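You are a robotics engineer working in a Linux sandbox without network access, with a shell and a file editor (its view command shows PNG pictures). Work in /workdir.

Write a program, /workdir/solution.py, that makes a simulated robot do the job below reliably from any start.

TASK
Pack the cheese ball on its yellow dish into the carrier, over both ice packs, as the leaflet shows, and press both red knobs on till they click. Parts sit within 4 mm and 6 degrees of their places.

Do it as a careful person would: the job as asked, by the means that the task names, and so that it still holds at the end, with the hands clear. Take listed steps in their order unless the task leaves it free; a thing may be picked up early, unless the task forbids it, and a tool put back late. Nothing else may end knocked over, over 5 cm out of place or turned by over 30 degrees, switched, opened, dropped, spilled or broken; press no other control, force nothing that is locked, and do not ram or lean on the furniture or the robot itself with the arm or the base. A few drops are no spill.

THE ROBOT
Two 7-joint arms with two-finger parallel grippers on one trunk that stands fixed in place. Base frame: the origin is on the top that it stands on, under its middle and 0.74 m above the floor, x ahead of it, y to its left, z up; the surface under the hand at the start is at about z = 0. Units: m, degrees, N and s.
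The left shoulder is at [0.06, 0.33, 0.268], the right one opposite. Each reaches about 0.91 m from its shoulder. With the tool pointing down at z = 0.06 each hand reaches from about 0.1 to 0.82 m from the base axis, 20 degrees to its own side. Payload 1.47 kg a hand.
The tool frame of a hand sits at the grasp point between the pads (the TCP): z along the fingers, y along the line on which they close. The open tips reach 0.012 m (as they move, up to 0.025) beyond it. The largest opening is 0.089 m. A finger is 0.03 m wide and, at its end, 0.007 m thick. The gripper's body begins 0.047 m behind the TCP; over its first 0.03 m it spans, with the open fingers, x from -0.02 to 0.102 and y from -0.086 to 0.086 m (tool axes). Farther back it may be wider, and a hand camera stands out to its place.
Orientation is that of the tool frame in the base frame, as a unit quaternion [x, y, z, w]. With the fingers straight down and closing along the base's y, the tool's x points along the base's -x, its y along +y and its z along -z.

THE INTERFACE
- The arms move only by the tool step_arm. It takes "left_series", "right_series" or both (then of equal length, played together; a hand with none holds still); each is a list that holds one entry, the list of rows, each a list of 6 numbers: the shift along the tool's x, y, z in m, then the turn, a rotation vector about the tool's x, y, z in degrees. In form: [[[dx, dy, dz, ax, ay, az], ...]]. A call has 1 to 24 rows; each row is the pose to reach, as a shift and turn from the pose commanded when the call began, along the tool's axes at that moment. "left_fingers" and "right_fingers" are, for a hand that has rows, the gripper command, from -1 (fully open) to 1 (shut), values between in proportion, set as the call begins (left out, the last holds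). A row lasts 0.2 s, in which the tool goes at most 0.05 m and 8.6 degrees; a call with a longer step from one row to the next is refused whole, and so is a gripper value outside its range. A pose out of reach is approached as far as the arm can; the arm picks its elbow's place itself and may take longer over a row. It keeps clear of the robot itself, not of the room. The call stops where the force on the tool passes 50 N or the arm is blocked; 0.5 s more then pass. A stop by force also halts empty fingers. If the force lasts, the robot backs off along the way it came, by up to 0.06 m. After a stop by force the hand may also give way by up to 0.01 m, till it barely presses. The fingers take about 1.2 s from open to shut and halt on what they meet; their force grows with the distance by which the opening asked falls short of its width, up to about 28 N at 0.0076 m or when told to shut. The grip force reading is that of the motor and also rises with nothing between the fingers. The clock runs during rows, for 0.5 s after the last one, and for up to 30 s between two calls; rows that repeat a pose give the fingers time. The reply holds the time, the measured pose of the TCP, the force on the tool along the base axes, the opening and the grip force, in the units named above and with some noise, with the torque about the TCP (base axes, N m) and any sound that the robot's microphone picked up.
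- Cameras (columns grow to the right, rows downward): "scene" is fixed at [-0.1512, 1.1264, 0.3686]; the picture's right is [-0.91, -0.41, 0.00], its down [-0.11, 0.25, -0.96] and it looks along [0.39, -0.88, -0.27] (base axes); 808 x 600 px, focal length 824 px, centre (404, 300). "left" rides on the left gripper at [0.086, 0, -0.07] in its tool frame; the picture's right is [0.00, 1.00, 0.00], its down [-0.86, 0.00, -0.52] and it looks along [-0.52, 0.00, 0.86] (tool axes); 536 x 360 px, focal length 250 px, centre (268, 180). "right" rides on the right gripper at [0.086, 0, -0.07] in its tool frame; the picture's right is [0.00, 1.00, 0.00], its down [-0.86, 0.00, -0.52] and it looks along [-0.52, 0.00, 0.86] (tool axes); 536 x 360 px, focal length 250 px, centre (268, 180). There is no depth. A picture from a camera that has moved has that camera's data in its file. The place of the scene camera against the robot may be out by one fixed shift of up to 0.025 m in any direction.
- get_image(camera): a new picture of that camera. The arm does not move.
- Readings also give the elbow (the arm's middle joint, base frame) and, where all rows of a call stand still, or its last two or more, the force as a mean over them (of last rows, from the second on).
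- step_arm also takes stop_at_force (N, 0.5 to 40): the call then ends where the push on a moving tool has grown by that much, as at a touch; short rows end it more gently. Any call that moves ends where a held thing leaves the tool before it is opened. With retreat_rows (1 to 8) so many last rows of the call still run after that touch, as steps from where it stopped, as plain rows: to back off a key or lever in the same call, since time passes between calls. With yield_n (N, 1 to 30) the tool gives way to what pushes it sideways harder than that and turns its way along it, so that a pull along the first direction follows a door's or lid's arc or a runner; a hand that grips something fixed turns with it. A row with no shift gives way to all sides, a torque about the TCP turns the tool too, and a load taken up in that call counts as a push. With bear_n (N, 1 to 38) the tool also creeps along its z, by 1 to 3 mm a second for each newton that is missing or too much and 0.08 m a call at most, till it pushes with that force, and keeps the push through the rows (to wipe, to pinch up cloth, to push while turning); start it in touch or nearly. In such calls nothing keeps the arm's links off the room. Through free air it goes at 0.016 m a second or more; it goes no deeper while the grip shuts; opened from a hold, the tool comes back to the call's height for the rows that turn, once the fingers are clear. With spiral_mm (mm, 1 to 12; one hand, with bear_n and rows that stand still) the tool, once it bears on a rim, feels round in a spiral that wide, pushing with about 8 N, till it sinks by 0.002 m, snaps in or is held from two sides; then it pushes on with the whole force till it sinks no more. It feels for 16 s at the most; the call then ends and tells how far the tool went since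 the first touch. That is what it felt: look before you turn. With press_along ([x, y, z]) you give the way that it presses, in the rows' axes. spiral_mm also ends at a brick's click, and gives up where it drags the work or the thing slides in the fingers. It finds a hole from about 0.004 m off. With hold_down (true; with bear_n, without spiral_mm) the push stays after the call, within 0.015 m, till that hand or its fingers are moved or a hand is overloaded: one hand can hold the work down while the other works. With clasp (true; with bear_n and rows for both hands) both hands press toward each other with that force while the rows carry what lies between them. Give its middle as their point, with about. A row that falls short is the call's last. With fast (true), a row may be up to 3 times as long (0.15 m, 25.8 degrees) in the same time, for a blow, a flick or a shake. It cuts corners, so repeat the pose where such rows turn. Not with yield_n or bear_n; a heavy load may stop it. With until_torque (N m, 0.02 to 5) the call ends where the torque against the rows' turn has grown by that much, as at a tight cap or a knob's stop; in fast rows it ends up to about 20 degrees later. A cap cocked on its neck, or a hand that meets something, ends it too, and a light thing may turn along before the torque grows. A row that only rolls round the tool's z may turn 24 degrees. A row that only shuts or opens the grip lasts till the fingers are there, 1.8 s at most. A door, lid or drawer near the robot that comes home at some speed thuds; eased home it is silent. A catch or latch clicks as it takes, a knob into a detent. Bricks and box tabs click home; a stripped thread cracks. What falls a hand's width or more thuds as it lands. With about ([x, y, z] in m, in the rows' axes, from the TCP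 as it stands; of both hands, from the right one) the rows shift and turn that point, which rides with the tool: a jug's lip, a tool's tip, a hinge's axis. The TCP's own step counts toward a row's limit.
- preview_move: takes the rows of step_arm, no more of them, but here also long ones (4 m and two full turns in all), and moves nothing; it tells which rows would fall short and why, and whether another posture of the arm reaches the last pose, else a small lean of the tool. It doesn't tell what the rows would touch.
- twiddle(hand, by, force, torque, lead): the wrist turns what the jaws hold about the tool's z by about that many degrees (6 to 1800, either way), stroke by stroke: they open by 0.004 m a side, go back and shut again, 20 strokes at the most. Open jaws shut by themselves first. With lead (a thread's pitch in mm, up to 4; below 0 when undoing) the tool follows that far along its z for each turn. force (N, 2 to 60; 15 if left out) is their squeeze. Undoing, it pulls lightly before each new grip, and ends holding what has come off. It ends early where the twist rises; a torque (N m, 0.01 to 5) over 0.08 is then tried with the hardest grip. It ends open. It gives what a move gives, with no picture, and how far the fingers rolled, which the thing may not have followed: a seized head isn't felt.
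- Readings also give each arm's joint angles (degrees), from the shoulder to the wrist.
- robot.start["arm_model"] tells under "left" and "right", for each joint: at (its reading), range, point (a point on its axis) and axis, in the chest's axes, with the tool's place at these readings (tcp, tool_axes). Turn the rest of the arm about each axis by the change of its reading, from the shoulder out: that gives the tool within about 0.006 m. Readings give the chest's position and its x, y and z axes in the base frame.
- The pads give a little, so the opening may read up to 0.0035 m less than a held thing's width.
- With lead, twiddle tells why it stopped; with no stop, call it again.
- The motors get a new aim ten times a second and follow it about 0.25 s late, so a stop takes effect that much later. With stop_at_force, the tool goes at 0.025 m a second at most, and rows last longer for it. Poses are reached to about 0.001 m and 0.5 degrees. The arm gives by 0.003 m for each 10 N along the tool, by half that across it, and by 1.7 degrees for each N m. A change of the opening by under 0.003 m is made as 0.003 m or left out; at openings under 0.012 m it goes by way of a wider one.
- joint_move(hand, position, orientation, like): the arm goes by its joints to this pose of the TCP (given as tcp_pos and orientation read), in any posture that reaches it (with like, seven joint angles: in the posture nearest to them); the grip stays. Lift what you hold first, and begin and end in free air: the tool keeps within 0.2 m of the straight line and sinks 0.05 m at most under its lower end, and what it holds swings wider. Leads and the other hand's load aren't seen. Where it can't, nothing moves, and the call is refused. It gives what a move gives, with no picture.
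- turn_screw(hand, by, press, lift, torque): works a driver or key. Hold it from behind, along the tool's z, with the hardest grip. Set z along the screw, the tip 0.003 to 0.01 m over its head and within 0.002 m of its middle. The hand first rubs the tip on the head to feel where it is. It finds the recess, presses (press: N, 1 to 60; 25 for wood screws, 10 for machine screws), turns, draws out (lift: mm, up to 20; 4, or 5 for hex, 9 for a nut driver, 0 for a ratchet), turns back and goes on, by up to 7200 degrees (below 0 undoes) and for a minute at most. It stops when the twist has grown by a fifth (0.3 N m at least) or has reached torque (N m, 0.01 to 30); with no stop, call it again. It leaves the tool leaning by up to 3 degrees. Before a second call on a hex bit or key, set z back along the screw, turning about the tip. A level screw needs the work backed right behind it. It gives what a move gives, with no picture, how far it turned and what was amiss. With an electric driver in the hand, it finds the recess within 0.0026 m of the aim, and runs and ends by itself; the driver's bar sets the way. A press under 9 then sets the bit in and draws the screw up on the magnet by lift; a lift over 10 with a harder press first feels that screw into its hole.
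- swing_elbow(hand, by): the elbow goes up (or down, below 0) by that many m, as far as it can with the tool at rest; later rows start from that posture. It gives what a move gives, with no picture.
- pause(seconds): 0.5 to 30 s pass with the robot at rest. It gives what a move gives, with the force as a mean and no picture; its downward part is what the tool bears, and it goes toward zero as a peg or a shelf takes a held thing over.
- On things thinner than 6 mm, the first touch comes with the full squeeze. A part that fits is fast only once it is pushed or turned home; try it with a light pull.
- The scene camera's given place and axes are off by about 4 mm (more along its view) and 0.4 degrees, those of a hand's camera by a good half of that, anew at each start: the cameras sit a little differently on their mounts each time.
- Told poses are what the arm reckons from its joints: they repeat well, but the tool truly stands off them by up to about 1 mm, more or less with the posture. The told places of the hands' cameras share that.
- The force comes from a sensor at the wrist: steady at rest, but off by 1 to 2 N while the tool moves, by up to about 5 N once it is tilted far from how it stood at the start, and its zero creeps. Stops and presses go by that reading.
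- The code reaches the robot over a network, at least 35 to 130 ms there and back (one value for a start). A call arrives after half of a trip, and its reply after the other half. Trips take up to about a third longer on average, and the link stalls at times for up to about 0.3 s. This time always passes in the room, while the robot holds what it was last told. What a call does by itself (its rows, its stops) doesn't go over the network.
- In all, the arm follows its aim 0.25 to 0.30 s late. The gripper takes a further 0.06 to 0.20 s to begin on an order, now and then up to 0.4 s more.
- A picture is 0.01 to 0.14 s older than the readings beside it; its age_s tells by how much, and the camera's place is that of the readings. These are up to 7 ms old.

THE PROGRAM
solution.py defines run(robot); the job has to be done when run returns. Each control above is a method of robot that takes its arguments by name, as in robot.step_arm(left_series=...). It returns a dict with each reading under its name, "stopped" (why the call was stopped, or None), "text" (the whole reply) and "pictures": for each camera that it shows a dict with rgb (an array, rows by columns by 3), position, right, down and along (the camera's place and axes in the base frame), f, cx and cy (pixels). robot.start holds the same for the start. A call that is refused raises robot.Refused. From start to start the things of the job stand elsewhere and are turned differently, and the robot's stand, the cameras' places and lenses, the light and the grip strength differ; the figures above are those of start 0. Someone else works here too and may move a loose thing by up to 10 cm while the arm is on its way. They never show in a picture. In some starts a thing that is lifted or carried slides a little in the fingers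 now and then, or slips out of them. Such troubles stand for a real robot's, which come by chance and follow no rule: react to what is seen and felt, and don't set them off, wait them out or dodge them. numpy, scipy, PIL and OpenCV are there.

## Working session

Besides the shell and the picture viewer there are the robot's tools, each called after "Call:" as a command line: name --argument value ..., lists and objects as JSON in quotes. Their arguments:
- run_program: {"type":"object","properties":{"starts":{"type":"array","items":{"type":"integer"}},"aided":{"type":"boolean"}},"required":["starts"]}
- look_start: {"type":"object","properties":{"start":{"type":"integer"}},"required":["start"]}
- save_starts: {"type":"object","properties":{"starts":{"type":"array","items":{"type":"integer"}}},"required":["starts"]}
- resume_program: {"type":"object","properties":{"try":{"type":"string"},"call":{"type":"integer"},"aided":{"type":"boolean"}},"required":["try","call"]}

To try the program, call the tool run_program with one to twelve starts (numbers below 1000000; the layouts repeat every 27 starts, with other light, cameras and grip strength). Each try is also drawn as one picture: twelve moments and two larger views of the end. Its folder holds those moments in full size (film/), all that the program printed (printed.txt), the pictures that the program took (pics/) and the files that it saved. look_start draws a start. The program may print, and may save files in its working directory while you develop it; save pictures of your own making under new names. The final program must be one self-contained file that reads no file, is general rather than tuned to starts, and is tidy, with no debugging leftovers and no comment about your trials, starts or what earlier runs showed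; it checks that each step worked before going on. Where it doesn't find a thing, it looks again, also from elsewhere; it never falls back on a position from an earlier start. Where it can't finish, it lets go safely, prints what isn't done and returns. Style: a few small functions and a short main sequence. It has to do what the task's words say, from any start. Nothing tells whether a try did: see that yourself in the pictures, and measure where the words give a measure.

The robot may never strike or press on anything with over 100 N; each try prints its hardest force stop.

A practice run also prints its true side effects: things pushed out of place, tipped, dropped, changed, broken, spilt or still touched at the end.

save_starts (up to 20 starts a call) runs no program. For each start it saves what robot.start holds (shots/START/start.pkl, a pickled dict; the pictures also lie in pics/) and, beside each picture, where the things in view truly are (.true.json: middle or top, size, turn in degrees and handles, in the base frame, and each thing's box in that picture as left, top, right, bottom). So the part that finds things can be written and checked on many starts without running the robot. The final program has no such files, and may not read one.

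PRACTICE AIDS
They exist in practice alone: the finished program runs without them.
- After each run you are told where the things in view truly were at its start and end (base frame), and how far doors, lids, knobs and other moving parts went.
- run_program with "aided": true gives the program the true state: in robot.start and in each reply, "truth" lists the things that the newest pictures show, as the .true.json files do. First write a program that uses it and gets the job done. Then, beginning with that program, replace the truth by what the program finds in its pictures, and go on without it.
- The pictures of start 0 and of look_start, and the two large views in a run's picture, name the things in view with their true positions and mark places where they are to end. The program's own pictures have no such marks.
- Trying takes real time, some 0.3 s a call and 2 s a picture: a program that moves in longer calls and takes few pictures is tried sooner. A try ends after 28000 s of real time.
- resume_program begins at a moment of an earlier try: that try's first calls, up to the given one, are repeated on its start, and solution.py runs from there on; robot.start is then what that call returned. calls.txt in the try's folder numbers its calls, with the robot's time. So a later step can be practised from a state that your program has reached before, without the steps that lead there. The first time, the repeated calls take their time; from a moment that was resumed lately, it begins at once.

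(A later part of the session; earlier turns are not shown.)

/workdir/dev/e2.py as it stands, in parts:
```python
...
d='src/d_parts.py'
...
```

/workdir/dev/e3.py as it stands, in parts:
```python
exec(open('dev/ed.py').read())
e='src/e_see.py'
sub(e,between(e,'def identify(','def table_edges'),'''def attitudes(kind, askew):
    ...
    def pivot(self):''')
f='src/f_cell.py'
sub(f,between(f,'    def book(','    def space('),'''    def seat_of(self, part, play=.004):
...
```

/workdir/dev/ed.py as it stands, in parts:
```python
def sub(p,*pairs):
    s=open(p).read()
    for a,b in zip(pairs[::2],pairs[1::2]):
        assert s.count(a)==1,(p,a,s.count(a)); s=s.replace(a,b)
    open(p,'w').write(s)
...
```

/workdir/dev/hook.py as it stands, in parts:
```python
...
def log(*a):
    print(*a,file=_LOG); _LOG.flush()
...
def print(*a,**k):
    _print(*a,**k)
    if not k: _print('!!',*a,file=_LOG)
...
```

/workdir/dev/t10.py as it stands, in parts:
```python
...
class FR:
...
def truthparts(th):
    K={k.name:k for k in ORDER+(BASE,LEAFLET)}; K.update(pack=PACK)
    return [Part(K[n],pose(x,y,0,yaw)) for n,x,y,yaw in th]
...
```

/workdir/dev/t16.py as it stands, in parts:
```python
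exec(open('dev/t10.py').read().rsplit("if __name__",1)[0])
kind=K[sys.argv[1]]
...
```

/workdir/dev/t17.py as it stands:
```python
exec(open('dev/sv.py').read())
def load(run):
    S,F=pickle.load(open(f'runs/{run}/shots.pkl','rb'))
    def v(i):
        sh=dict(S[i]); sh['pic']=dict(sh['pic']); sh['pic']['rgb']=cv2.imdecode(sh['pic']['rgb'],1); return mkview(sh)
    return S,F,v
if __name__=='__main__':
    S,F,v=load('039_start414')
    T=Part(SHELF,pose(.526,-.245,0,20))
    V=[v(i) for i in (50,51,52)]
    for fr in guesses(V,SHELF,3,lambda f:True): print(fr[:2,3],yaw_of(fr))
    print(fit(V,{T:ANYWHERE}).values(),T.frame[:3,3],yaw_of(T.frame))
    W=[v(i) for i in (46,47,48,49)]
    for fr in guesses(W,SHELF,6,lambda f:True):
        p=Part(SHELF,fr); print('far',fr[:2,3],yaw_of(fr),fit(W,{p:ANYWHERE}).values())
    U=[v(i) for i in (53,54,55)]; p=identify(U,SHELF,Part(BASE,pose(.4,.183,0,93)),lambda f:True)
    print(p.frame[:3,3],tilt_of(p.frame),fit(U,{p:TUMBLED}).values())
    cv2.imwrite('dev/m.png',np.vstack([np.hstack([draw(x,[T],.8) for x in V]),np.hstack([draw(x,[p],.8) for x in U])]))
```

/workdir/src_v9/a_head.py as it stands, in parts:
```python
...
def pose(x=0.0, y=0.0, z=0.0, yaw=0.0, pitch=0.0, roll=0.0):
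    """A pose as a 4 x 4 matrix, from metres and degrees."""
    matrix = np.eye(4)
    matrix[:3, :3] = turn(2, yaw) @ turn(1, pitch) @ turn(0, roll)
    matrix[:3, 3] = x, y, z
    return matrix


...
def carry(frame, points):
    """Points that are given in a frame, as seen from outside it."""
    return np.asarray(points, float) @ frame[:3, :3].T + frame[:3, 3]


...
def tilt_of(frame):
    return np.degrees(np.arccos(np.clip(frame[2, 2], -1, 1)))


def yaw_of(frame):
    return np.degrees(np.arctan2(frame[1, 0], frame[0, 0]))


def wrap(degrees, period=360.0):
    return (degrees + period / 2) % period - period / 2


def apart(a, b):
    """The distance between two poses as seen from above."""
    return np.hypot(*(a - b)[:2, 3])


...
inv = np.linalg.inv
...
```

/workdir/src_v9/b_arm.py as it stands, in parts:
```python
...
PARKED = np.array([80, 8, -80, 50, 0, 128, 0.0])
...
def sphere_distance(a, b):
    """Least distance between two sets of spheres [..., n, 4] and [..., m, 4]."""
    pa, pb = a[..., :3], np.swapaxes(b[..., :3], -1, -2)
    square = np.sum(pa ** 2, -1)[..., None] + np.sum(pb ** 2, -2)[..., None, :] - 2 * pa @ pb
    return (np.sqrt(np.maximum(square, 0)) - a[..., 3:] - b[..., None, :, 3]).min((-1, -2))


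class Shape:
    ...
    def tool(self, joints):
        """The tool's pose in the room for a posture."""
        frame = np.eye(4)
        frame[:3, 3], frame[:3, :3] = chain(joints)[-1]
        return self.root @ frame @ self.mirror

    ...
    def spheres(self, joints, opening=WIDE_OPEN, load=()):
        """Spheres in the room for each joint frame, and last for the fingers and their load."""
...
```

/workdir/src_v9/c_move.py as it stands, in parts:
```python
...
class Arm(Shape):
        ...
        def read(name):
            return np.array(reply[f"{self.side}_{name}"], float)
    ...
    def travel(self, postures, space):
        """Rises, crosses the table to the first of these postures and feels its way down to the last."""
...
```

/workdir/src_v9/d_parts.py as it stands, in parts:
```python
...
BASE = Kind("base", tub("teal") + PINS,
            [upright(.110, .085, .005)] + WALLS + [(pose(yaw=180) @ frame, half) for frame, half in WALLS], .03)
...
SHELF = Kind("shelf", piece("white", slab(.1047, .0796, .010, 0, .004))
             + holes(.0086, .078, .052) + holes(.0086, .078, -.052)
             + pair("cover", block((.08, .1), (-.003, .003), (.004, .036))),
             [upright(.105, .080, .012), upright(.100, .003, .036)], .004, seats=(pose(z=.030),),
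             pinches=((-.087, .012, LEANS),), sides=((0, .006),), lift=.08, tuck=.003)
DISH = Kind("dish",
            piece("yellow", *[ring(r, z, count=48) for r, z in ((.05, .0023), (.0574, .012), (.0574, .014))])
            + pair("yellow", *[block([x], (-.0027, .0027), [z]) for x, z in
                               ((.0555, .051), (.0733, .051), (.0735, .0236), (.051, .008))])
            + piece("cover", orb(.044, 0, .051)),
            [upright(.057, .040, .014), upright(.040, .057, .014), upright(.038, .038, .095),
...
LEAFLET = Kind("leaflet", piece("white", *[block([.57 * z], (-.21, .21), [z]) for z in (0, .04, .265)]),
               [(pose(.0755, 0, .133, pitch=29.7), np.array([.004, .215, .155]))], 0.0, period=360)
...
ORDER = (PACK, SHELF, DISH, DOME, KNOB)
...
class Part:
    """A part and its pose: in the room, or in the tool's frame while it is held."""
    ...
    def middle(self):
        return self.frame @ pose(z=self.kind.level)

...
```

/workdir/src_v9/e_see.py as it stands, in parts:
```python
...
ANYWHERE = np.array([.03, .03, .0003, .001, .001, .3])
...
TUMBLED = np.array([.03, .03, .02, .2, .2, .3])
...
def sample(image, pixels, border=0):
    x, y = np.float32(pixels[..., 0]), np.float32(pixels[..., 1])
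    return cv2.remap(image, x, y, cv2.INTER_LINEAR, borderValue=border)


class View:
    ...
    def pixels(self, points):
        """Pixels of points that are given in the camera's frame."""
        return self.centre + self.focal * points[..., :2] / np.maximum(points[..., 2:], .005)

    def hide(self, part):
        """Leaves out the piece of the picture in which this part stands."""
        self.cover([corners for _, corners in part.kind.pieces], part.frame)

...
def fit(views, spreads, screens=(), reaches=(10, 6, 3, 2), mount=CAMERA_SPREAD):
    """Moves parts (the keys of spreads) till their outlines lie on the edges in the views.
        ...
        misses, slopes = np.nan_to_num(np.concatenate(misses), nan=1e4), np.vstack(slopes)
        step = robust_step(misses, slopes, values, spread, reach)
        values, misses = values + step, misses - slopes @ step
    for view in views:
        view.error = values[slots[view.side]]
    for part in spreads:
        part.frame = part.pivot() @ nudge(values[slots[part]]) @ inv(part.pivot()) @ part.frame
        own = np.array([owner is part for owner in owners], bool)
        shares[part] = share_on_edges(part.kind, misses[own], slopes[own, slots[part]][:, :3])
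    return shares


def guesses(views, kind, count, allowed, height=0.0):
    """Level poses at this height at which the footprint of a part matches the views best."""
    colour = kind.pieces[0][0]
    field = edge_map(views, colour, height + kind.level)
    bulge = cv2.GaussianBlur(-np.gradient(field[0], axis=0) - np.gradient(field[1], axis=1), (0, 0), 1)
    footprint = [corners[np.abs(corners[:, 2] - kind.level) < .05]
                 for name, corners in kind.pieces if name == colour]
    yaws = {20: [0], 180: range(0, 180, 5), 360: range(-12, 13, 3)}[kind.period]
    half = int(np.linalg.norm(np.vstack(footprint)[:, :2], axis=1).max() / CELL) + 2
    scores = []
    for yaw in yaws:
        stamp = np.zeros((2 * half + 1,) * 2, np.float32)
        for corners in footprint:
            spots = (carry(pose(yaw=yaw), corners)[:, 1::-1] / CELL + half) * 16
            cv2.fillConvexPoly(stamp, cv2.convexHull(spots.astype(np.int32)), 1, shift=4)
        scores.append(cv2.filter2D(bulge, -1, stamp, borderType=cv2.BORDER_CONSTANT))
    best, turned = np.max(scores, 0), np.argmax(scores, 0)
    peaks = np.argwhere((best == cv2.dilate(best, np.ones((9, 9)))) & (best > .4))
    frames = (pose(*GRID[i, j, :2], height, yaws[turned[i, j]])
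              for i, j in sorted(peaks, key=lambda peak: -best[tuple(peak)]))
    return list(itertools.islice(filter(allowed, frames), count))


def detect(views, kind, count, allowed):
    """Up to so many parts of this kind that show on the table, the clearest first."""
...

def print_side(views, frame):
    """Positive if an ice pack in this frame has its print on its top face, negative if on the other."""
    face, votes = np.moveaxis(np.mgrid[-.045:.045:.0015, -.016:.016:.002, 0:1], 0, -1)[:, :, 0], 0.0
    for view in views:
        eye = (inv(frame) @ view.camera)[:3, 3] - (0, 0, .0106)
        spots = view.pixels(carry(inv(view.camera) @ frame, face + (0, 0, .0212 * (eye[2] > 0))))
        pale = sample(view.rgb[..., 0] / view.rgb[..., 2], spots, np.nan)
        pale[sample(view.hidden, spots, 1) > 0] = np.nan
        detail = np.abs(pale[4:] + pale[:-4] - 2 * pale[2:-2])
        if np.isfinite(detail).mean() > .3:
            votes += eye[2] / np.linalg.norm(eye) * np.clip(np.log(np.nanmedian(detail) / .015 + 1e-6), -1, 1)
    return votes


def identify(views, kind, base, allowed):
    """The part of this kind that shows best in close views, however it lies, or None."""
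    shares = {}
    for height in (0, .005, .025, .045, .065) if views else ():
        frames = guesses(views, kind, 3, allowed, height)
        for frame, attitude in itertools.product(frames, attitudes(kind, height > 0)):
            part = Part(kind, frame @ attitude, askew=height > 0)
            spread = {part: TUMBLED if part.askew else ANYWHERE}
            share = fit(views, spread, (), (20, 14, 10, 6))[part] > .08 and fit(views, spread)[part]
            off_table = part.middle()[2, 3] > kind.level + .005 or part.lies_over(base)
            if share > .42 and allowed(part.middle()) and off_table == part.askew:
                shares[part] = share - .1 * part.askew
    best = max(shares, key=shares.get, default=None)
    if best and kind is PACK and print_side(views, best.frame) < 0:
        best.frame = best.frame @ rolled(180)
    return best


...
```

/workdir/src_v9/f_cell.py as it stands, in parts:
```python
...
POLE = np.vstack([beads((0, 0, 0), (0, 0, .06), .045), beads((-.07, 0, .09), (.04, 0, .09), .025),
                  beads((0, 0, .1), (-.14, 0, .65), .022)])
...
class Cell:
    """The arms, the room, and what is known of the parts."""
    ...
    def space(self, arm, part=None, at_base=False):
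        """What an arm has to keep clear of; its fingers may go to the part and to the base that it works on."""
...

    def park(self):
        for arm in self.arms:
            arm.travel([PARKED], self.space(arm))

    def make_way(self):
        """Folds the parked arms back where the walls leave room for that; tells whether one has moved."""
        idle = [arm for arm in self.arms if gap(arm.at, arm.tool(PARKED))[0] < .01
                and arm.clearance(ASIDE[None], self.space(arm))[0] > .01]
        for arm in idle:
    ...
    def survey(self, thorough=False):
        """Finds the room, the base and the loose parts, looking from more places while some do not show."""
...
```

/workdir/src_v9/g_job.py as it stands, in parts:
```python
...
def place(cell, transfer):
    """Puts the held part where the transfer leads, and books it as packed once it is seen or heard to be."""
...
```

```bash
cd /workdir && cat > dev/t20.py <<'E'
exec(open('dev/t17.py').read().split("if __name__")[0])
out=[]
for k in range(27):
    V,th=survey(k); T=truthparts(th)
    for p in T:
        if p.kind in (LEAFLET,BASE):
            for v in V: v.hide(p)
    t=[p for p in T if p.kind is DISH][0]
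    g=guesses(V,DISH,1,lambda f:True)[0]; d=detect(V,DISH,1,lambda f:True)[0]
    out.append((round(wrap(yaw_of(g)-yaw_of(t.frame),180)),round(wrap(yaw_of(d.frame)-yaw_of(t.frame),180))))
print(out)
E
python dev/t20.py; grep -h -B3 "is not where it was" runs/0[23]*/log.txt | grep -v "^--" | grep "FIT\|!!" | cut -c1-150 | grep -v shelf | head -40
```

```text
[(-13, 1), (0, 1), (1, 0), (3, 0), (1, 0), (0, 0), (12, -1), (2, -1), (-4, 0), (-3, 0), (1, -1), (4, 1), (0, 0), (-2, 0), (-7, 0), (-4, -1), (-11, 0), (-3, 1), (7, 0), (-1, -1), (-1, 0), (1, 0), (-15, 0), (3, 0), (0, 0), (0, 0), (2, 0)]
  FIT29 dome share 0.03 moved [14.2  3.2 -0. ] [-0.   0.   0.2] err [ 50.7 -66.7  -0. ] yaw 2.3 tilt 0.0/0
!! Trying again: the dome is not where it was.
  FIT34 dome held share 0.22 moved [ 1.4 -0.2 -0.5] [-0.1 -0.4  0.1] err [ 2.9 -0.7 -0.1] yaw 0.5 tilt 0.2/0
  FIT34 base share 0.95 moved [ 0.1 -0.   0.2] [-0.  -0.  -0.2] err [ 4.7 -1.2 -0.3] yaw 0.3 tilt 0.0/0
!! Trying again: the dome is not where it was.
  FIT21 dish share 0.00 moved [-0. -0. -0.] [ 0. -0. -0.] err [-11.9 -85.7   0. ] yaw -0.5 tilt 0.0/0
!! Trying again: the dish is not where it was.
  FIT42 knob share 0.00 moved [-0.  0.  0.] [-0. -0.  0.] err [-37.1 -86.5   0. ] yaw 0.0 tilt 0.0/0
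!! Trying again: the knob is not where it was.
  FIT8 ice pack share 0.00 moved [-0. -0.  0.] [ 0. -0.  0.] err [97.9 16.5 -0.1] yaw -1.0 tilt 0.0/0
!! Trying again: the ice pack is not where it was.
  FIT0 ice pack share 0.06 moved [-9.1 -3.2  0. ] [ 0.  -0.   0.1] err [74.5 34.4  0. ] yaw -0.0 tilt 0.0/0
!! Trying again: the ice pack is not where it was.
  FIT21 dish share 0.02 moved [1.4 1.6 0. ] [-0.  0.  0.] err [-35.1  62.8   0. ] yaw -0.1 tilt 0.0/0
!! Trying again: the dish is not where it was.
  FIT11 ice pack share 0.22 moved [2.  2.7 0. ] [-0.  -0.   0.1] err [ -6.5  -3.8 -16. ] yaw -0.3 tilt 0.0/90
!! Trying again: the ice pack is not where it was.
  FIT1 ice pack share 0.18 moved [4.4 2.3 0. ] [-0. -0.  0.] err [ -7.2  -3.1 -16. ] yaw -0.3 tilt 0.0/90
!! Trying again: the ice pack is not where it was.
  FIT0 ice pack share 0.15 moved [11.3 -2.3  0. ] [ 0.  -0.  -0.3] err [ 45.2 -44.7  -3. ] yaw -89.4 tilt 0.0/173
!! Trying again: the ice pack is not where it was.
  FIT51 knob share 0.00 moved [-0.  0.  0.] [ 0. -0. -0.] err [ 4.4 97.1 -0. ] yaw 0.0 tilt 0.0/0
!! Trying again: the knob is not where it was.
  FIT0 ice pack share 0.05 moved [ -0.8 -10.    0. ] [0.  0.  0.4] err [-61.6   6.6   0. ] yaw -0.5 tilt 0.0/0
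!! Trying again: the ice pack is not where it was.
  FIT17 ice pack share 0.00 moved [-0. -0.  0.] [ 0. -0.  0.] err [ 11.3 -65.4   0.1] yaw 0.4 tilt 0.0/0
!! Trying again: the ice pack is not where it was.
  FIT10 ice pack share 0.06 moved [-0.7  4.5  0. ] [-0.   0.  -0.2] err [-72.9 -49.8  -0.1] yaw 0.2 tilt 0.0/0
!! Trying again: the ice pack is not where it was.
  FIT17 ice pack share 0.15 moved [  4.  -10.5  -0. ] [ 0.  -0.   0.1] err [-40.4 -71.9  -0.1] yaw 0.5 tilt 0.0/0
!! Trying again: the ice pack is not where it was.
  FIT27 dish share 0.00 moved [-0.  0. -0.] [-0. -0. -0.] err [ 63.4 -47.5  -0. ] yaw -1.0 tilt 0.0/0
!! Trying again: the dish is not where it was.
  FIT24 dish share 0.06 moved [ 2.1 -0.4  0. ] [0. 0. 0.] err [-40.9 -32.3   0. ] yaw 0.2 tilt 0.0/0
!! Trying again: the dish is not where it was.
  FIT29 dome share 0.18 moved [ 0.1  0.2 -0. ] [-0.  -0.   0.1] err [-1.9  0.4 -0.1] yaw -0.1 tilt 0.0/0
!! Trying again: the dome is not where it was.
  FIT31 dome share 0.24 moved [-0.   0.3 -0.1] [-0.  0. -0.] err [-1.7  0.5 -0.1] yaw -0.1 tilt 0.0/0
!! Trying again: the dome is not where it was.
  FIT0 ice pack share 0.15 moved [-1.8 -5.5 -0. ] [ 0.  0. -0.] err [ 52.8 -41.6  -0. ] yaw 89.4 tilt 0.0/0
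```

```bash
cd /workdir && sed -n 66,84p runs/039_start414/log.txt | cut -c1-150; sed -n 112,137p runs/039_start414/log.txt | cut -c1-150;  sed -n 173,180p runs/039_start414/log.txt | cut -c1-150; grep -h REFUSED runs/0[23]*/log.txt | wc -l; grep -c REFUSED runs/0[23]*/log.txt | grep -v ":0"
```

```text
64 get_image right shot 14
  SURVEY [('base', 0.402, 0.184, 93), ('ice pack', 0.208, 0.382, 77), ('shelf', 0.519, -0.243, 22), ('dish', 0.218, -0.085, 38), ('dome', 0.367, 0.514
65 101.8 join l [0.235, 0.13, 0.5921] q [77, -6, -25, 54, -1, 141, 1] 1.6 de 3 F [-0.5, -0.2, 0.0]  
66 103.6 join l [-0.0058, 0.1997, 0.6151] q [78, -18, 23, 56, 0, 155, -1] 1.9 de 3 F [-0.1, 0.0, 0.0]  
67 105.5 join r [0.2324, -0.1305, 0.5948] q [79, -6, -25, 53, -2, 142, 1] 0.9 de 0 F [-0.4, -0.8, -0.1]  
68 107.3 join r [-0.0049, -0.1999, 0.6156] q [78, -17, 23, 56, 0, 155, -1] 2.3 de 3 F [-0.1, -0.1, 0.3]  
  SURVEY [('base', 0.402, 0.184, 93), ('ice pack', 0.208, 0.382, 77), ('shelf', 0.519, -0.243, 22), ('dish', 0.218, -0.085, 38), ('dome', 0.367, 0.514
===== ice pack right cost 2.88 lean 10 x 0.004 w 0.053 goal tilt 0 open 0.075 
===== ice pack right cost 2.88 lean 10 x 0.004 w 0.053 goal tilt 0 open 0.075 
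69 112.6 step r [-0.0045, -0.1994, 0.6156] F [-0.2, -0.4, 0.5] M [0.08, -0.01, 0.02] w 0.0743 0.1 {'right_fingers': -0.685} 
70 114.1 join r [0.2602, 0.0621, 0.5443] q [60, 14, 5, 42, -1, 124, -20] 6.7 de 5 F [-0.1, -0.1, -0.2]  
71 joint_move REFUSED it found no way there; nothing moved {'hand': 'right', 'position': [0.2060350492685234, 0.37065109412081004, 0.21041010708245259
72 115.5 join r [0.2676, 0.2431, 0.3949] q [67, 30, 7, 49, -5, 96, -8] 0.2 de 0 F [-0.5, -0.6, 0.0]  
73 joint_move REFUSED it found no way there; nothing moved {'hand': 'right', 'position': [0.2060350492685234, 0.37065109412081004, 0.21041010708245259
74 116.6 join r [0.2452, 0.3155, 0.3052] q [70, 39, 8, 51, -6, 83, -2] 1.2 de 4 F [0.0, 0.2, -0.2]  
75 joint_move REFUSED it found no way there; nothing moved {'hand': 'right', 'position': [0.2060350492685234, 0.37065109412081004, 0.21041010708245259
!! Trying again: the right arm refused a move: it found no way there; nothing moved.
76 121.2 join l [-0.007, 0.3621, 0.5793] q [22, -55, 0, 77, -1, 158, -20] 0.3 de 1 F [-0.1, 0.2, 0.3]  
77 122.9 join l [0.2899, 0.4403, 0.574] q [65, -38, -34, 72, -29, 137, -9] 3.9 de 12 F [-0.3, -0.1, 0.0]  
  SURVEY [('base', 0.402, 0.183, 93), ('shelf', 0.519, -0.243, 22), ('dish', 0.218, -0.086, 38), ('dome', 0.366, 0.514, 86), ('knob', 0.252, -0.296, 0
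111 171.6 join l [0.2345, 0.1298, 0.5933] q [82, -6, -28, 54, -2, 141, 1] 2.2 de 2 F [-0.1, -0.3, 0.1]  
112 173.3 join l [-0.0052, 0.1995, 0.6157] q [77, -18, 23, 56, 0, 155, -2] 2.7 de 4 F [-0.2, 0.1, 0.0]  
113 175.2 join r [0.2321, -0.1307, 0.5943] q [76, -6, -22, 54, -2, 141, 1] 2.5 de 2 F [0.1, -0.6, 0.1]  
114 177.0 join r [-0.0056, -0.1994, 0.6158] q [79, -17, 23, 56, 0, 155, -1] 1.4 de 2 F [0.1, -0.5, 0.3]  
  SURVEY [('base', 0.402, 0.183, 93), ('shelf', 0.519, -0.243, 22), ('dish', 0.218, -0.086, 38), ('dome', 0.366, 0.514, 86), ('knob', 0.252, -0.296, 0
===== ice pack right cost 2.45 lean 10 x 0.004 w 0.053 goal tilt 0 open 0.075 
===== ice pack right cost 2.45 lean 10 x 0.004 w 0.053 goal tilt 0 open 0.075 
115 182.2 step r [-0.0052, -0.199, 0.6157] F [0.3, -0.4, 0.0] M [0.06, 0.05, 0.0] w 0.0743 0.1 {'right_fingers': -0.685} 
116 183.8 join r [0.1304, -0.0068, 0.5093] q [62, -11, 13, 79, 0, 119, -2] 0.8 de 1 F [-0.4, -0.5, 0.1]  
117 185.3 join r [0.3461, 0.0216, 0.3515] q [49, -5, 2, 102, 0, 83, -4] 1.3 de 1 F [-0.3, -0.4, 0.0]  
118 187.2 join r [0.2111, 0.3702, 0.2112] q [57, 53, 43, 54, -36, 74, 15] 1.2 de 2 F [0.7, 0.3, -0.4]  
119 192.7 step r [0.2111, 0.3746, 0.0929] F [0.3, 0.1, -0.2] M [-0.02, 0.05, 0.0] w 0.0743 0.0 {'stop_at_force': 8} 
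121 get_image right shot 22
  FIT7 ice pack share 1.00 moved [ 2.6 -0.4 -0.1] [0.  0.  0.3] 
122 195.3 step r [0.2103, 0.3736, 0.0629] F [0.5, 0.5, -0.4] M [-0.07, 0.09, 0.01] w 0.0743 0.0  
124 get_image right shot 23
  FIT8 ice pack share 1.00 moved [ 0.2  0.2 -0.1] [-0.  -0.   0.1] 
  FIT9 ice pack share 1.00 moved [-0.1  0.3 -0.1] [ 0. -0. -0.] 
125 199.4 step r [0.2112, 0.3728, 0.033] F [0.2, 0.3, -0.5] M [-0.05, 0.03, 0.0] w 0.0743 0.1 {'stop_at_force': 8} 
126 201.0 step r [0.2113, 0.3728, 0.0331] F [0.1, 0.5, -0.6] M [-0.01, 0.03, 0.0] w 0.0531 27.0 {'right_fingers': 1.0} 
128 get_image right shot 24
129 204.7 step r [0.2114, 0.3734, 0.0934] F [0.2, 0.0, -2.3] M [0.01, 0.02, -0.02] w 0.0531 27.4  
130 206.3 join r [0.2105, 0.3694, 0.2132] q [59, 52, 40, 54, -33, 73, 14] 0.6 de 1 F [0.1, 0.2, -0.8]  ['heard: thud', 'stopped (right hand): the held
131 208.1 step r [0.2103, 0.3695, 0.2131] F [0.0, 0.4, -0.8] M [-0.04, -0.01, -0.02] w 0.0536 0.1 {'right_fingers': -0.191} 
!! Trying again: the ice pack slipped out of the fingers.
===== ice pack right cost 1.6 lean -10 x -0.004 w 0.053 goal tilt 0 open 0.075 
170 272.9 step r [-0.0047, -0.1989, 0.6152] F [-0.2, -0.5, 0.2] M [0.07, -0.02, 0.02] w 0.0747 0.1 {'right_fingers': -0.685} 
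171 274.5 join r [0.1385, -0.0124, 0.513] q [72, -11, 4, 79, -1, 119, -35] 1.0 de 1 F [-0.4, -0.2, -0.5]  
172 276.2 join r [0.3471, 0.0167, 0.3556] q [61, -6, -10, 102, -1, 83, -69] 4.1 de 2 F [-0.3, -0.6, -0.2]  
173 278.5 join r [0.2087, 0.3685, 0.2102] q [64, 49, 31, 55, -28, 72, -150] 0.3 de 1 F [0.3, 0.3, -0.1]  
174 284.0 step r [0.2092, 0.3668, 0.0937] F [0.1, 0.1, 0.2] M [-0.04, 0.02, -0.01] w 0.0747 0.1 {'stop_at_force': 8} 
176 get_image right shot 32
  FIT10 ice pack share 1.00 moved [ 4.2 -0.7 -0.1] [0.  0.  0.2] 
18
runs/022_start225/log.txt:3
runs/027_start248/log.txt:12
runs/039_start414/log.txt:3
```

```bash
cd /workdir && cat > dev/t21.py <<'E'
exec(open('dev/t10.py').read().split("if __name__")[0])
import re,glob
cell=Cell(FR(0)); A=dict(left=cell.arms[0],right=cell.arms[1])
def gaps(side,q,oq,opening=.075):
    a=A[side]; o=A['left' if side=='right' else 'right']
    G=a.spheres(np.array(q,float),opening); O=o.spheres(np.array(oq,float))+[POLE]
    D=np.array([[sphere_distance(g,h) for h in O] for g in G]); D[0]=9
    i,j=np.unravel_index(D.argmin(),D.shape)
    g,h=G[i],O[j]; d=np.linalg.norm(g[:,None,:3]-h[None,:,:3],axis=2)-g[:,None,3]-h[None,:,3]; m,n=np.unravel_index(d.argmin(),d.shape)
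    return D.min(),i,j,g[m],h[n]
rows=[]
for f in sorted(glob.glob('runs/0[23]*/log.txt')):
    q={}
    for l in open(f):
        m=re.match(r'\d+ [\d.]+ join (\w) \[.*?\] q (\[.*?\])',l)
        if m:
            s='left' if m[1]=='l' else 'right'; q[s]=eval(m[2]); o='left' if s=='right' else 'right'
            if o in q and (s,tuple(q[s])) not in rows and abs(A[s].tool(np.array(q[s],float))[1,3])<.7 and A[s].tool(np.array(q[s],float))[1,3]*(1 if s=='right' else -1)>.1: rows.append(('ok',f,s,q[s],*gaps(s,q[s],q[o])))
        elif 'REFUSED' in l and "'like'" in l:
            d=eval(l[l.index('{'):]); s=d['hand']; o='left' if s=='right' else 'right'
            rows.append(('REF',f,s,np.round(d['like']).astype(int).tolist(),*gaps(s,d['like'],q[o])))
rows.sort(key=lambda r:r[4]); seen=set()
for r in [r for r in rows if r[0]=='REF']+[r for r in rows if r[0]=='ok'][:25]:
    if tuple(r[3]) in seen: continue
    seen.add(tuple(r[3])); print(r[0],r[1][5:17],r[2][0],r[3],f'{1000*r[4]:.0f}',*r[5:])
E
python dev/t21.py
```

```text
REF 039_start414 r [73, 46, 10, 56, -8, 69, 5] 26 6 0 [0.146 0.373 0.277 0.02 ] [0.06  0.33  0.268 0.05 ]
REF 022_start225 r [55, 54, 49, 54, -41, 75, 15] 26 6 0 [0.147 0.371 0.277 0.02 ] [0.06  0.33  0.268 0.05 ]
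REF 027_start248 r [103, 12, -22, 106, 5, 63, 80] 30 6 0 [0.12  0.25  0.277 0.02 ] [0.06  0.33  0.268 0.05 ]
REF 027_start248 r [34, 18, 55, 106, -16, 65, 95] 30 6 0 [0.12  0.25  0.277 0.02 ] [0.06  0.33  0.268 0.05 ]
REF 027_start248 r [74, 11, 10, 106, -2, 63, 85] 31 6 0 [0.119 0.25  0.277 0.02 ] [0.06  0.33  0.268 0.05 ]
REF 027_start248 r [18, 38, 81, 104, -39, 74, 110] 31 6 0 [0.122 0.25  0.277 0.02 ] [0.06  0.33  0.268 0.05 ]
ok 027_start249 l [70, 22, 11, 92, -4, 67, -93] 17 6 0 [ 0.081 -0.248  0.277  0.019] [ 0.06  -0.33   0.268  0.05 ]
ok 020_start222 l [70, 46, 14, 54, -10, 82, 1] 20 6 0 [ 0.15  -0.332  0.276  0.02 ] [ 0.06  -0.33   0.268  0.05 ]
ok 027_start249 l [71, 22, 9, 92, -4, 67, -94] 21 6 0 [ 0.09  -0.246  0.275  0.019] [ 0.06  -0.33   0.268  0.05 ]
ok 020_start222 l [70, 19, 15, 97, -16, 63, -100] 21 6 0 [ 0.141 -0.29   0.276  0.02 ] [ 0.06  -0.33   0.268  0.05 ]
ok 020_start222 l [70, 46, 14, 54, -10, 81, 1] 21 6 0 [ 0.15  -0.335  0.277  0.02 ] [ 0.06  -0.33   0.268  0.05 ]
ok 023_start238 l [71, 16, 14, 98, -4, 68, 11] 22 6 0 [ 0.142 -0.297  0.289  0.019] [ 0.06  -0.33   0.268  0.05 ]
ok 027_start249 l [72, 46, 10, 54, -8, 81, -5] 23 6 0 [ 0.152 -0.329  0.273  0.02 ] [ 0.06  -0.33   0.268  0.05 ]
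ok 022_start211 l [68, 16, 17, 100, -5, 64, 12] 23 6 0 [ 0.145 -0.3    0.285  0.019] [ 0.06  -0.33   0.268  0.05 ]
ok 027_start249 l [71, 46, 11, 55, -8, 80, -4] 25 6 0 [ 0.155 -0.33   0.268  0.02 ] [ 0.06  -0.33   0.268  0.05 ]
ok 022_start225 r [53, 58, 58, 53, -49, 78, -161] 25 6 0 [0.144 0.374 0.276 0.02 ] [0.06  0.33  0.268 0.05 ]
ok 031_start265 l [70, 15, 15, 98, -4, 68, 11] 26 6 0 [ 0.142 -0.296  0.3    0.019] [ 0.06  -0.33   0.268  0.05 ]
ok 037_start411 l [74, 18, 10, 97, -15, 62, -100] 26 6 0 [ 0.147 -0.292  0.286  0.02 ] [ 0.06  -0.33   0.268  0.05 ]
ok 039_start414 r [59, 52, 40, 54, -33, 73, 14] 26 6 0 [0.145 0.374 0.275 0.02 ] [0.06  0.33  0.268 0.05 ]
ok 020_start211 l [78, 14, 6, 99, -2, 67, 10] 27 6 0 [ 0.143 -0.294  0.301  0.019] [ 0.06  -0.33   0.268  0.05 ]
ok 027_start249 l [77, 45, -1, 55, 1, 80, -4] 28 6 0 [ 0.158 -0.333  0.275  0.02 ] [ 0.06  -0.33   0.268  0.05 ]
ok 031_start270 l [55, 54, 52, 52, -40, 88, 93] 28 5 2 [ 0.177 -0.248  0.463  0.041] [ 0.1   -0.304  0.528  0.046]
ok 020_start209 l [68, 23, 15, 114, 1, 36, 140] 28 6 0 [ 0.112 -0.243  0.196  0.026] [ 0.06  -0.33   0.197  0.047]
ok 027_start246 l [60, 36, 24, 73, -14, 74, 19] 29 6 0 [ 0.157 -0.31   0.275  0.02 ] [ 0.06  -0.33   0.268  0.05 ]
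ok 020_start222 l [78, 19, 5, 97, -13, 62, -100] 29 6 0 [ 0.151 -0.291  0.273  0.02 ] [ 0.06  -0.33   0.268  0.05 ]
ok 037_start411 l [70, 19, 14, 96, -15, 63, -100] 29 6 0 [ 0.151 -0.293  0.284  0.02 ] [ 0.06  -0.33   0.268  0.05 ]
ok 039_start414 r [64, 49, 31, 55, -28, 72, -150] 29 6 0 [0.148 0.287 0.267 0.019] [0.06  0.33  0.268 0.05 ]
ok 027_start249 l [78, 45, -3, 54, 2, 81, -4] 30 6 0 [ 0.159 -0.333  0.281  0.02 ] [ 0.06  -0.33   0.268  0.05 ]
ok 023_start238 l [73, 15, 11, 98, -3, 67, 10] 30 6 0 [ 0.148 -0.299  0.301  0.019] [ 0.06  -0.33   0.268  0.05 ]
ok 031_start270 l [55, 54, 51, 52, -40, 87, 93] 30 5 2 [ 0.181 -0.249  0.46   0.041] [ 0.1   -0.301  0.528  0.046]
ok 023_start235 l [52, 52, 53, 58, -39, 85, 124] 31 5 2 [ 0.195 -0.318  0.458  0.041] [ 0.101 -0.301  0.528  0.046]
```

```bash
cd /workdir && python - <<'E'
import sys; sys.path.insert(0,'dev')
from ed import *
sub('src/f_cell.py',
'''    def park(self):
        for arm in self.arms:
            arm.travel([PARKED], self.space(arm))
''','''    def park(self):
        """Parks the arms, the lower hand first; if that one is stuck, the other still gets out of its way."""
        first, second = sorted(self.arms, key=lambda arm: arm.at[2, 3])
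        try:
            first.travel([PARKED], self.space(first))
        finally:
            second.travel([PARKED], self.space(second))
''')
sub('src/e_see.py',
'''            cv2.fillConvexPoly(stamp, cv2.convexHull(spots.astype(np.int32)), 1, shift=4)
''','''            hull = cv2.convexHull(spots.astype(np.int32))
            cv2.fillConvexPoly(stamp, hull, 1, shift=4)
            if colour == "white":       # a thin shadow runs round it, and has to stay outside
                cv2.polylines(stamp, [hull], True, .5, shift=4)
''',
'''def print_side(views, frame):
    """Positive if an ice pack in this frame has its print on its top face, negative if on the other."""
    face, votes = np.moveaxis(np.mgrid[-.045:.045:.0015, -.016:.016:.002, 0:1], 0, -1)[:, :, 0], 0.0
    for view in views:
        eye = (inv(frame) @ view.camera)[:3, 3] - (0, 0, .0106)
        spots = view.pixels(carry(inv(view.camera) @ frame, face + (0, 0, .0212 * (eye[2] > 0))))
        pale = sample(view.rgb[..., 0] / view.rgb[..., 2], spots, np.nan)
        pale[sample(view.hidden, spots, 1) > 0] = np.nan
''','''def pallor(view, frame, half_x, half_y):
    """Red over blue across a rectangle in this frame: 1 on white, less on blue or teal, NaN out of sight."""
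    face = np.moveaxis(np.mgrid[-half_x:half_x:.0015, -half_y:half_y:.002, 0:1], 0, -1)[:, :, 0]
    spots = view.pixels(carry(inv(view.camera) @ frame, face))
    pale = sample(view.rgb[..., 0] / view.rgb[..., 2], spots, np.nan)
    return np.where(sample(view.hidden, spots, 1) > 0, np.nan, pale)


def is_white(views, frame):
    """Whether a shelf in this frame shows white rather than coloured."""
    pale = np.array([pallor(view, frame, .09, .07) for view in views])
    return np.sum(pale > .7) > 3 * np.sum(pale < .7)


def print_side(views, frame):
    """Positive if an ice pack in this frame has its print on its top face, negative if on the other."""
    votes = 0.0
    for view in views:
        eye = (inv(frame) @ view.camera)[:3, 3] - (0, 0, .0106)
        pale = pallor(view, frame @ pose(z=.0212 * (eye[2] > 0)), .045, .016)
''',
'''            if share > .42 and allowed(part.middle()) and off_table == part.askew:
''','''            if (share > .42 and allowed(part.middle()) and off_table == part.askew
                    and (kind is not SHELF or is_white(views, part.frame))):
''')
E
cat > dev/t22.py <<'E'
# all stored close looks (with truth): errors, false finds and misses
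exec(open('dev/t17.py').read().split("if __name__")[0])
import glob
TN={'ice pack':'ice pack','shelf':'carrier shelf','dish':'cheese ball dish','dome':'carrier dome','knob':'locking knob'}; KN={k.name:k for k in ORDER}
MID={'ice pack':.011,'shelf':.018,'dish':.047,'dome':.068,'knob':.011}
only=sys.argv[1].split(',')
for f in sorted(glob.glob('runs/*/idents.pkl')):
    I=[i for i in pickle.load(open(f,'rb')) if i['kind'].split()[-1] in only and i['shots']]; seen=set()
    if not I: continue
    S,F,v=load(f.split('/')[1])
    for i in I:
        if not S[i['shots'][0]]['truth']: continue
        T={(t['name'],tuple(np.round(t['centre'],2))):t for j in i['shots'] for t in S[j]['truth']}.values()
        kind=KN[i['kind']]; V=[v(j) for j in i['shots']]; place=np.mean([x.tool@pose(-.02) for x in V],0)
        ts=[t for t in T if t['name']==TN[kind.name] and np.hypot(*(t['centre'][:2]-place[:2,3]))<.16]
        key=(kind.name,tuple(np.round(place[:2,3],1)),tuple(sorted((*np.round(t['centre'],2),t['tilt']//20) for t in ts)))
        if key in seen: continue
        seen.add(key); base=Part(BASE,pose(9,9))
        for t in T:
            if t['name']=='leaflet':
                for x in V: x.hide(Part(LEAFLET,pose(*t['centre'][:2],0,t['yaw']+90)@pose(-.0755)))
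            if t['name']=='carrier base': base=Part(BASE,pose(*t['centre'][:2],0,t['yaw']))
        p=identify(V,kind,base,lambda fr:apart(fr,place)<.16)
        s=f'{f[5:17]} {i["shots"][0]} {kind.name} '
        if not p: print(s+('MISS '+str([(t['centre'],t['tilt']) for t in ts]) if ts else 'none ok'),flush=True); continue
        sh=fit(V,{copy.copy(p):TUMBLED if p.askew else ANYWHERE}).popitem()[1]; c=carry(p.frame,(0,0,MID[kind.name]))
        t=min(ts,key=lambda t:np.linalg.norm(c-t['centre']),default=None)
        if t is None: print(s+f'FALSE {sh:.2f} askew {p.askew}',flush=True); continue
        e=1000*(c-t['centre']); print(s+('OFF' if np.abs(e).max()>8 else 'ok')+f' {sh:.2f} askew {p.askew} err {e.round()} tilt {tilt_of(p.frame):.0f}/{t["tilt"]} z {t["centre"][2]}',flush=True)
E
cat > /tmp/a.py <<'E'
exec(open('dev/t17.py').read().split("if __name__")[0])
S,F,v=load('039_start414'); b=Part(BASE,pose(.4,.183,0,93))
for ids in ((50,51,52),(62,63,64),(74,75,76),(53,54,55),(65,66,67),(77,78,79),(104,105,106)):
    p=identify([v(i) for i in ids],SHELF,b,lambda f:True); print(ids,p and (p.frame[:3,3],yaw_of(p.frame),p.askew))
E
python /tmp/a.py; (python dev/t22.py pack,knob > /tmp/id1.txt 2>&1 &); timeout 540 python dev/t22.py shelf,dome,dish > /tmp/id2.txt 2>&1; grep -c " ok " /tmp/id2.txt; grep -v " ok .*askew False" /tmp/id2.txt
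```

```text
(50, 51, 52) (array([ 0.526, -0.245, -0.   ]), np.float64(19.746219042500886), False)
(62, 63, 64) (array([ 0.526, -0.245, -0.   ]), np.float64(19.832616982307144), False)
(74, 75, 76) (array([ 0.526, -0.245, -0.   ]), np.float64(19.793400983783872), False)
(53, 54, 55) None
(65, 66, 67) None
(77, 78, 79) None
(104, 105, 106) None
60
014_start114 33 shelf ok 0.93 askew True err [-0.  0.  2.] tilt 18/18 z 0.045
016_start1/i 49 shelf FALSE 0.51 askew True
016_start1/i 51 shelf ok 0.96 askew True err [0. 0. 3.] tilt 0/0 z 0.06
016_start1/i 77 dish ok 0.88 askew True err [-0.  0.  0.] tilt 5/5 z 0.086
016_start1/i 103 dome ok 0.81 askew True err [-0.  0.  1.] tilt 3/3 z 0.112
016_start10/ 78 shelf ok 0.95 askew True err [-1.  0. -1.] tilt 5/5 z 0.053
016_start19/ 101 shelf none ok
016_start19/ 104 shelf ok 0.91 askew True err [ 0. -0.  1.] tilt 5/5 z 0.052
016_start19/ 114 shelf FALSE 0.46 askew True
016_start19/ 116 shelf ok 0.97 askew True err [-0.  0.  1.] tilt 0/0 z 0.06
016_start19/ 154 dome ok 0.70 askew True err [-0.  1. -1.] tilt 18/17 z 0.116
016_start3/i 93 shelf ok 0.92 askew True err [ 1. -1. -2.] tilt 3/3 z 0.054
016_start3/i 120 dish ok 0.93 askew True err [ 1. -0. -4.] tilt 6/6 z 0.086
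016_start8/i 71 shelf ok 0.94 askew True err [ 0. -1.  2.] tilt 5/5 z 0.052
016_start8/i 91 shelf ok 0.89 askew True err [ 0. -0.  6.] tilt 3/3 z 0.054
016_start8/i 178 dish ok 0.85 askew True err [ 0. -0.  0.] tilt 0/0 z 0.086
017_start209 43 shelf ok 0.95 askew True err [ 0. -0.  1.] tilt 0/0 z 0.048
027_start242 42 shelf ok 0.97 askew True err [ 0. -0.  1.] tilt 3/3 z 0.054
028_start239 66 shelf ok 0.95 askew True err [ 0.  1. -0.] tilt 3/3 z 0.054
028_start242 68 shelf ok 0.97 askew True err [-0.  0.  1.] tilt 3/3 z 0.054
031_start271 58 dome none ok
```

```bash
sleep 200; cd /workdir; pgrep -f t22 ; grep -c " ok " /tmp/id1.txt; grep -v " ok .*askew False" /tmp/id1.txt; echo; cat /tmp/id1.txt /tmp/id2.txt | grep " ok .*askew False" | awk '{for(i=1;i<=NF;i++) if($i=="ok") print $(i+1),$(i-1)}' | sort -n | head -8 | tr '\n' ';'
```

```text
164
016_start1/i 28 ice pack ok 0.91 askew True err [ 0. -0.  3.] tilt 0/0 z 0.016
016_start1/i 140 knob ok 0.87 askew True err [-1. -0.  3.] tilt 1/0 z 0.059
016_start10/ 14 ice pack none ok
016_start10/ 33 ice pack ok 0.95 askew True err [-0.  0. -3.] tilt 15/15 z 0.035
016_start10/ 52 ice pack ok 0.87 askew True err [-1.  0. -2.] tilt 15/15 z 0.035
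016_start10/ 204 knob ok 0.54 askew True err [2. 0. 1.] tilt 66/60 z 0.063
016_start10/ 244 knob MISS [([0.404, -0.062, 0.063], 60)]
016_start15/ 38 ice pack ok 0.94 askew True err [-0.  0.  1.] tilt 2/0 z 0.016
016_start15/ 41 ice pack ok 0.86 askew True err [-1. -1.  0.] tilt 93/92 z 0.051
016_start19/ 20 ice pack ok 0.93 askew True err [-1.  1. -0.] tilt 15/15 z 0.035
016_start19/ 36 ice pack ok 0.91 askew True err [-0. -0. -1.] tilt 16/16 z 0.037
016_start19/ 39 ice pack ok 0.93 askew True err [-1.  0. -0.] tilt 16/16 z 0.037
016_start19/ 55 ice pack ok 0.91 askew True err [ 1. -2.  1.] tilt 15/15 z 0.035
016_start19/ 58 ice pack ok 0.86 askew True err [-1.  0.  1.] tilt 21/21 z 0.043
016_start19/ 78 ice pack ok 0.99 askew True err [-0.  0.  1.] tilt 0/0 z 0.016
016_start3/i 36 ice pack ok 0.94 askew True err [ 0. -1. -4.] tilt 15/14 z 0.035
016_start3/i 39 ice pack ok 0.97 askew True err [-0. -0. -2.] tilt 15/14 z 0.035
016_start3/i 58 ice pack ok 0.92 askew True err [ 0.  0. -3.] tilt 1/0 z 0.016
016_start3/i 171 knob ok 0.61 askew True err [ 2. -0. -3.] tilt 56/62 z 0.062
016_start3/i 189 knob ok 0.90 askew True err [ 1. -1. -3.] tilt 62/62 z 0.062
016_start3/i 258 knob ok 0.74 askew True err [-0. -0. -1.] tilt 1/0 z 0.059
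016_start8/i 28 ice pack ok 0.80 askew True err [-1. -0.  1.] tilt 15/15 z 0.035
016_start8/i 44 ice pack ok 0.86 askew True err [ 0. -1.  1.] tilt 15/15 z 0.035
016_start8/i 285 knob ok 0.69 askew True err [-0.  0.  2.] tilt 1/0 z 0.059
017_start210 47 ice pack ok 0.92 askew True err [-0. -0. -1.] tilt 0/0 z 0.016
020_start215 73 knob ok 0.85 askew True err [3. 3. 7.] tilt 4/0 z 0.011
023_start237 14 ice pack ok 0.76 askew True err [1. 1. 1.] tilt 90/90 z 0.027
023_start237 82 ice pack none ok
023_start237 101 ice pack ok 0.92 askew True err [1. 1. 5.] tilt 1/0 z 0.016
024_start237 13 ice pack ok 0.70 askew True err [1. 1. 1.] tilt 90/90 z 0.027
025_start218 28 ice pack ok 0.89 askew True err [-0.  0. -1.] tilt 2/0 z 0.016
027_start239 45 ice pack ok 0.89 askew True err [ 1. -0. -1.] tilt 1/0 z 0.016
027_start247 30 ice pack ok 0.97 askew True err [-0. -1.  2.] tilt 15/14 z 0.034
028_start239 29 ice pack ok 0.91 askew True err [ 1.  0. -2.] tilt 3/3 z 0.02
028_start242 21 ice pack ok 0.82 askew True err [-0.  0.  1.] tilt 2/0 z 0.016
029_start251 21 ice pack ok 0.89 askew True err [-1.  1. -1.] tilt 10/9 z 0.023
029_start251 41 ice pack ok 0.97 askew True err [-0.  0. -1.] tilt 10/10 z 0.029
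029_start251 61 ice pack ok 0.94 askew True err [-0.  1. -1.] tilt 3/3 z 0.02
029_start253 20 ice pack ok 0.90 askew True err [-0.  1.  2.] tilt 3/3 z 0.02
029_start253 175 ice pack ok 0.83 askew True err [-0. -0.  2.] tilt 1/0 z 0.016
029_start253 191 ice pack ok 0.88 askew True err [-0.  0.  3.] tilt 2/0 z 0.016
029_start256 21 ice pack ok 0.86 askew True err [-0.  0. -1.] tilt 3/3 z 0.02
029_start256 41 ice pack ok 0.86 askew True err [-1.  0. -1.] tilt 3/3 z 0.021
029_start256 72 ice pack ok 0.91 askew True err [-0.  1. -1.] tilt 3/3 z 0.02
029_start259 20 ice pack ok 0.93 askew True err [ 0.  0. -2.] tilt 3/3 z 0.02
029_start259 39 ice pack ok 0.78 askew True err [ 0.  0. -1.] tilt 3/0 z 0.016
029_start259 56 ice pack ok 0.89 askew True err [ 0.  0. -2.] tilt 3/0 z 0.016
029_start259 83 ice pack ok 0.96 askew True err [ 0. -0. -2.] tilt 3/3 z 0.02
029_start259 125 ice pack ok 0.97 askew True err [ 0. -0. -2.] tilt 3/3 z 0.02
030_start251 21 ice pack ok 0.77 askew True err [ 0. -0. -0.] tilt 1/0 z 0.016
030_start251 38 ice pack ok 0.78 askew True err [-1.  0.  0.] tilt 15/15 z 0.035
030_start251 54 ice pack ok 0.88 askew True err [ 0. -1.  3.] tilt 17/17 z 0.037
030_start253 20 ice pack ok 0.95 askew True err [-0.  0.  3.] tilt 14/14 z 0.034
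030_start253 39 ice pack ok 0.92 askew True err [0. 0. 3.] tilt 10/10 z 0.028
030_start253 69 ice pack ok 0.87 askew True err [-0.  1.  2.] tilt 14/14 z 0.035
030_start256 21 ice pack ok 0.97 askew True err [-0.  0. -1.] tilt 14/14 z 0.035
030_start256 41 ice pack ok 0.83 askew True err [ 0.  1. -2.] tilt 6/8 z 0.023
030_start256 59 ice pack ok 0.91 askew True err [ 0.  1. -1.] tilt 2/0 z 0.023
030_start256 79 ice pack ok 0.96 askew True err [ 0.  0. -2.] tilt 10/10 z 0.029
030_start256 98 ice pack ok 0.87 askew True err [ 0.  1. -1.] tilt 0/0 z 0.016
030_start259 20 ice pack ok 0.93 askew True err [ 0. -0. -1.] tilt 3/0 z 0.016
030_start259 39 ice pack ok 0.94 askew True err [-0.  0. -2.] tilt 16/15 z 0.036
030_start259 58 ice pack ok 0.80 askew True err [-0.  0. -2.] tilt 7/7 z 0.032

0.46 pack;0.47 dome;0.50 pack;0.52 knob;0.57 pack;0.60 pack;0.61 knob;0.62 knob;
```

```bash
cd /workdir && python - <<'E'
import sys; sys.path.insert(0,'dev')
from ed import *
sub('src/e_see.py',
'''            share = fit(views, spread, (), (20, 14, 10, 6))[part] > .08 and fit(views, spread)[part]
''','''            if fit(views, spread, (), (20, 14, 10, 6))[part] < .08:
                continue
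            share = fit(views, spread)[part] - .1 * part.askew
''',
'''                shares[part] = share - .1 * part.askew
''','''                shares[part] = share
''')
E
python /tmp/a.py && MODE=all timeout 500 python dev/t10.py | awk '{print $1, ($0 ~ /!!!/ ? $0 : "ok"), $NF}' | tr '\n' ' '; bash dev/mk.sh dev; df -h /workdir | tail -1
```

```text
(50, 51, 52) (array([ 0.526, -0.245, -0.   ]), np.float64(19.746219042500886), False)
(62, 63, 64) (array([ 0.526, -0.245, -0.   ]), np.float64(19.832616982307144), False)
(74, 75, 76) (array([ 0.526, -0.245, -0.   ]), np.float64(19.793400983783872), False)
(53, 54, 55) None
(65, 66, 67) None
(77, 78, 79) None
(104, 105, 106) None
0 ok 14s 1 ok 12s 2 ok 29s 3 ok 6s 4 ok 13s 5 ok 7s 6 ok 25s 7 ok 11s 8 ok 8s 9 ok 15s 10 ok 8s 11 ok 10s 12 ok 14s 13 ok 9s 14 ok 10s 15 ok 9s 16 ok 11s 17 ok 12s 18 ok 9s 19 ok 6s 20 ok 12s 21 ok 6s 22 ok 13s 23 ok 7s 24 ok 12s 25 ok 8s 26 ok 11s 1705 solution.py
/dev/vda        252G  9.9G   72G  13% /
```

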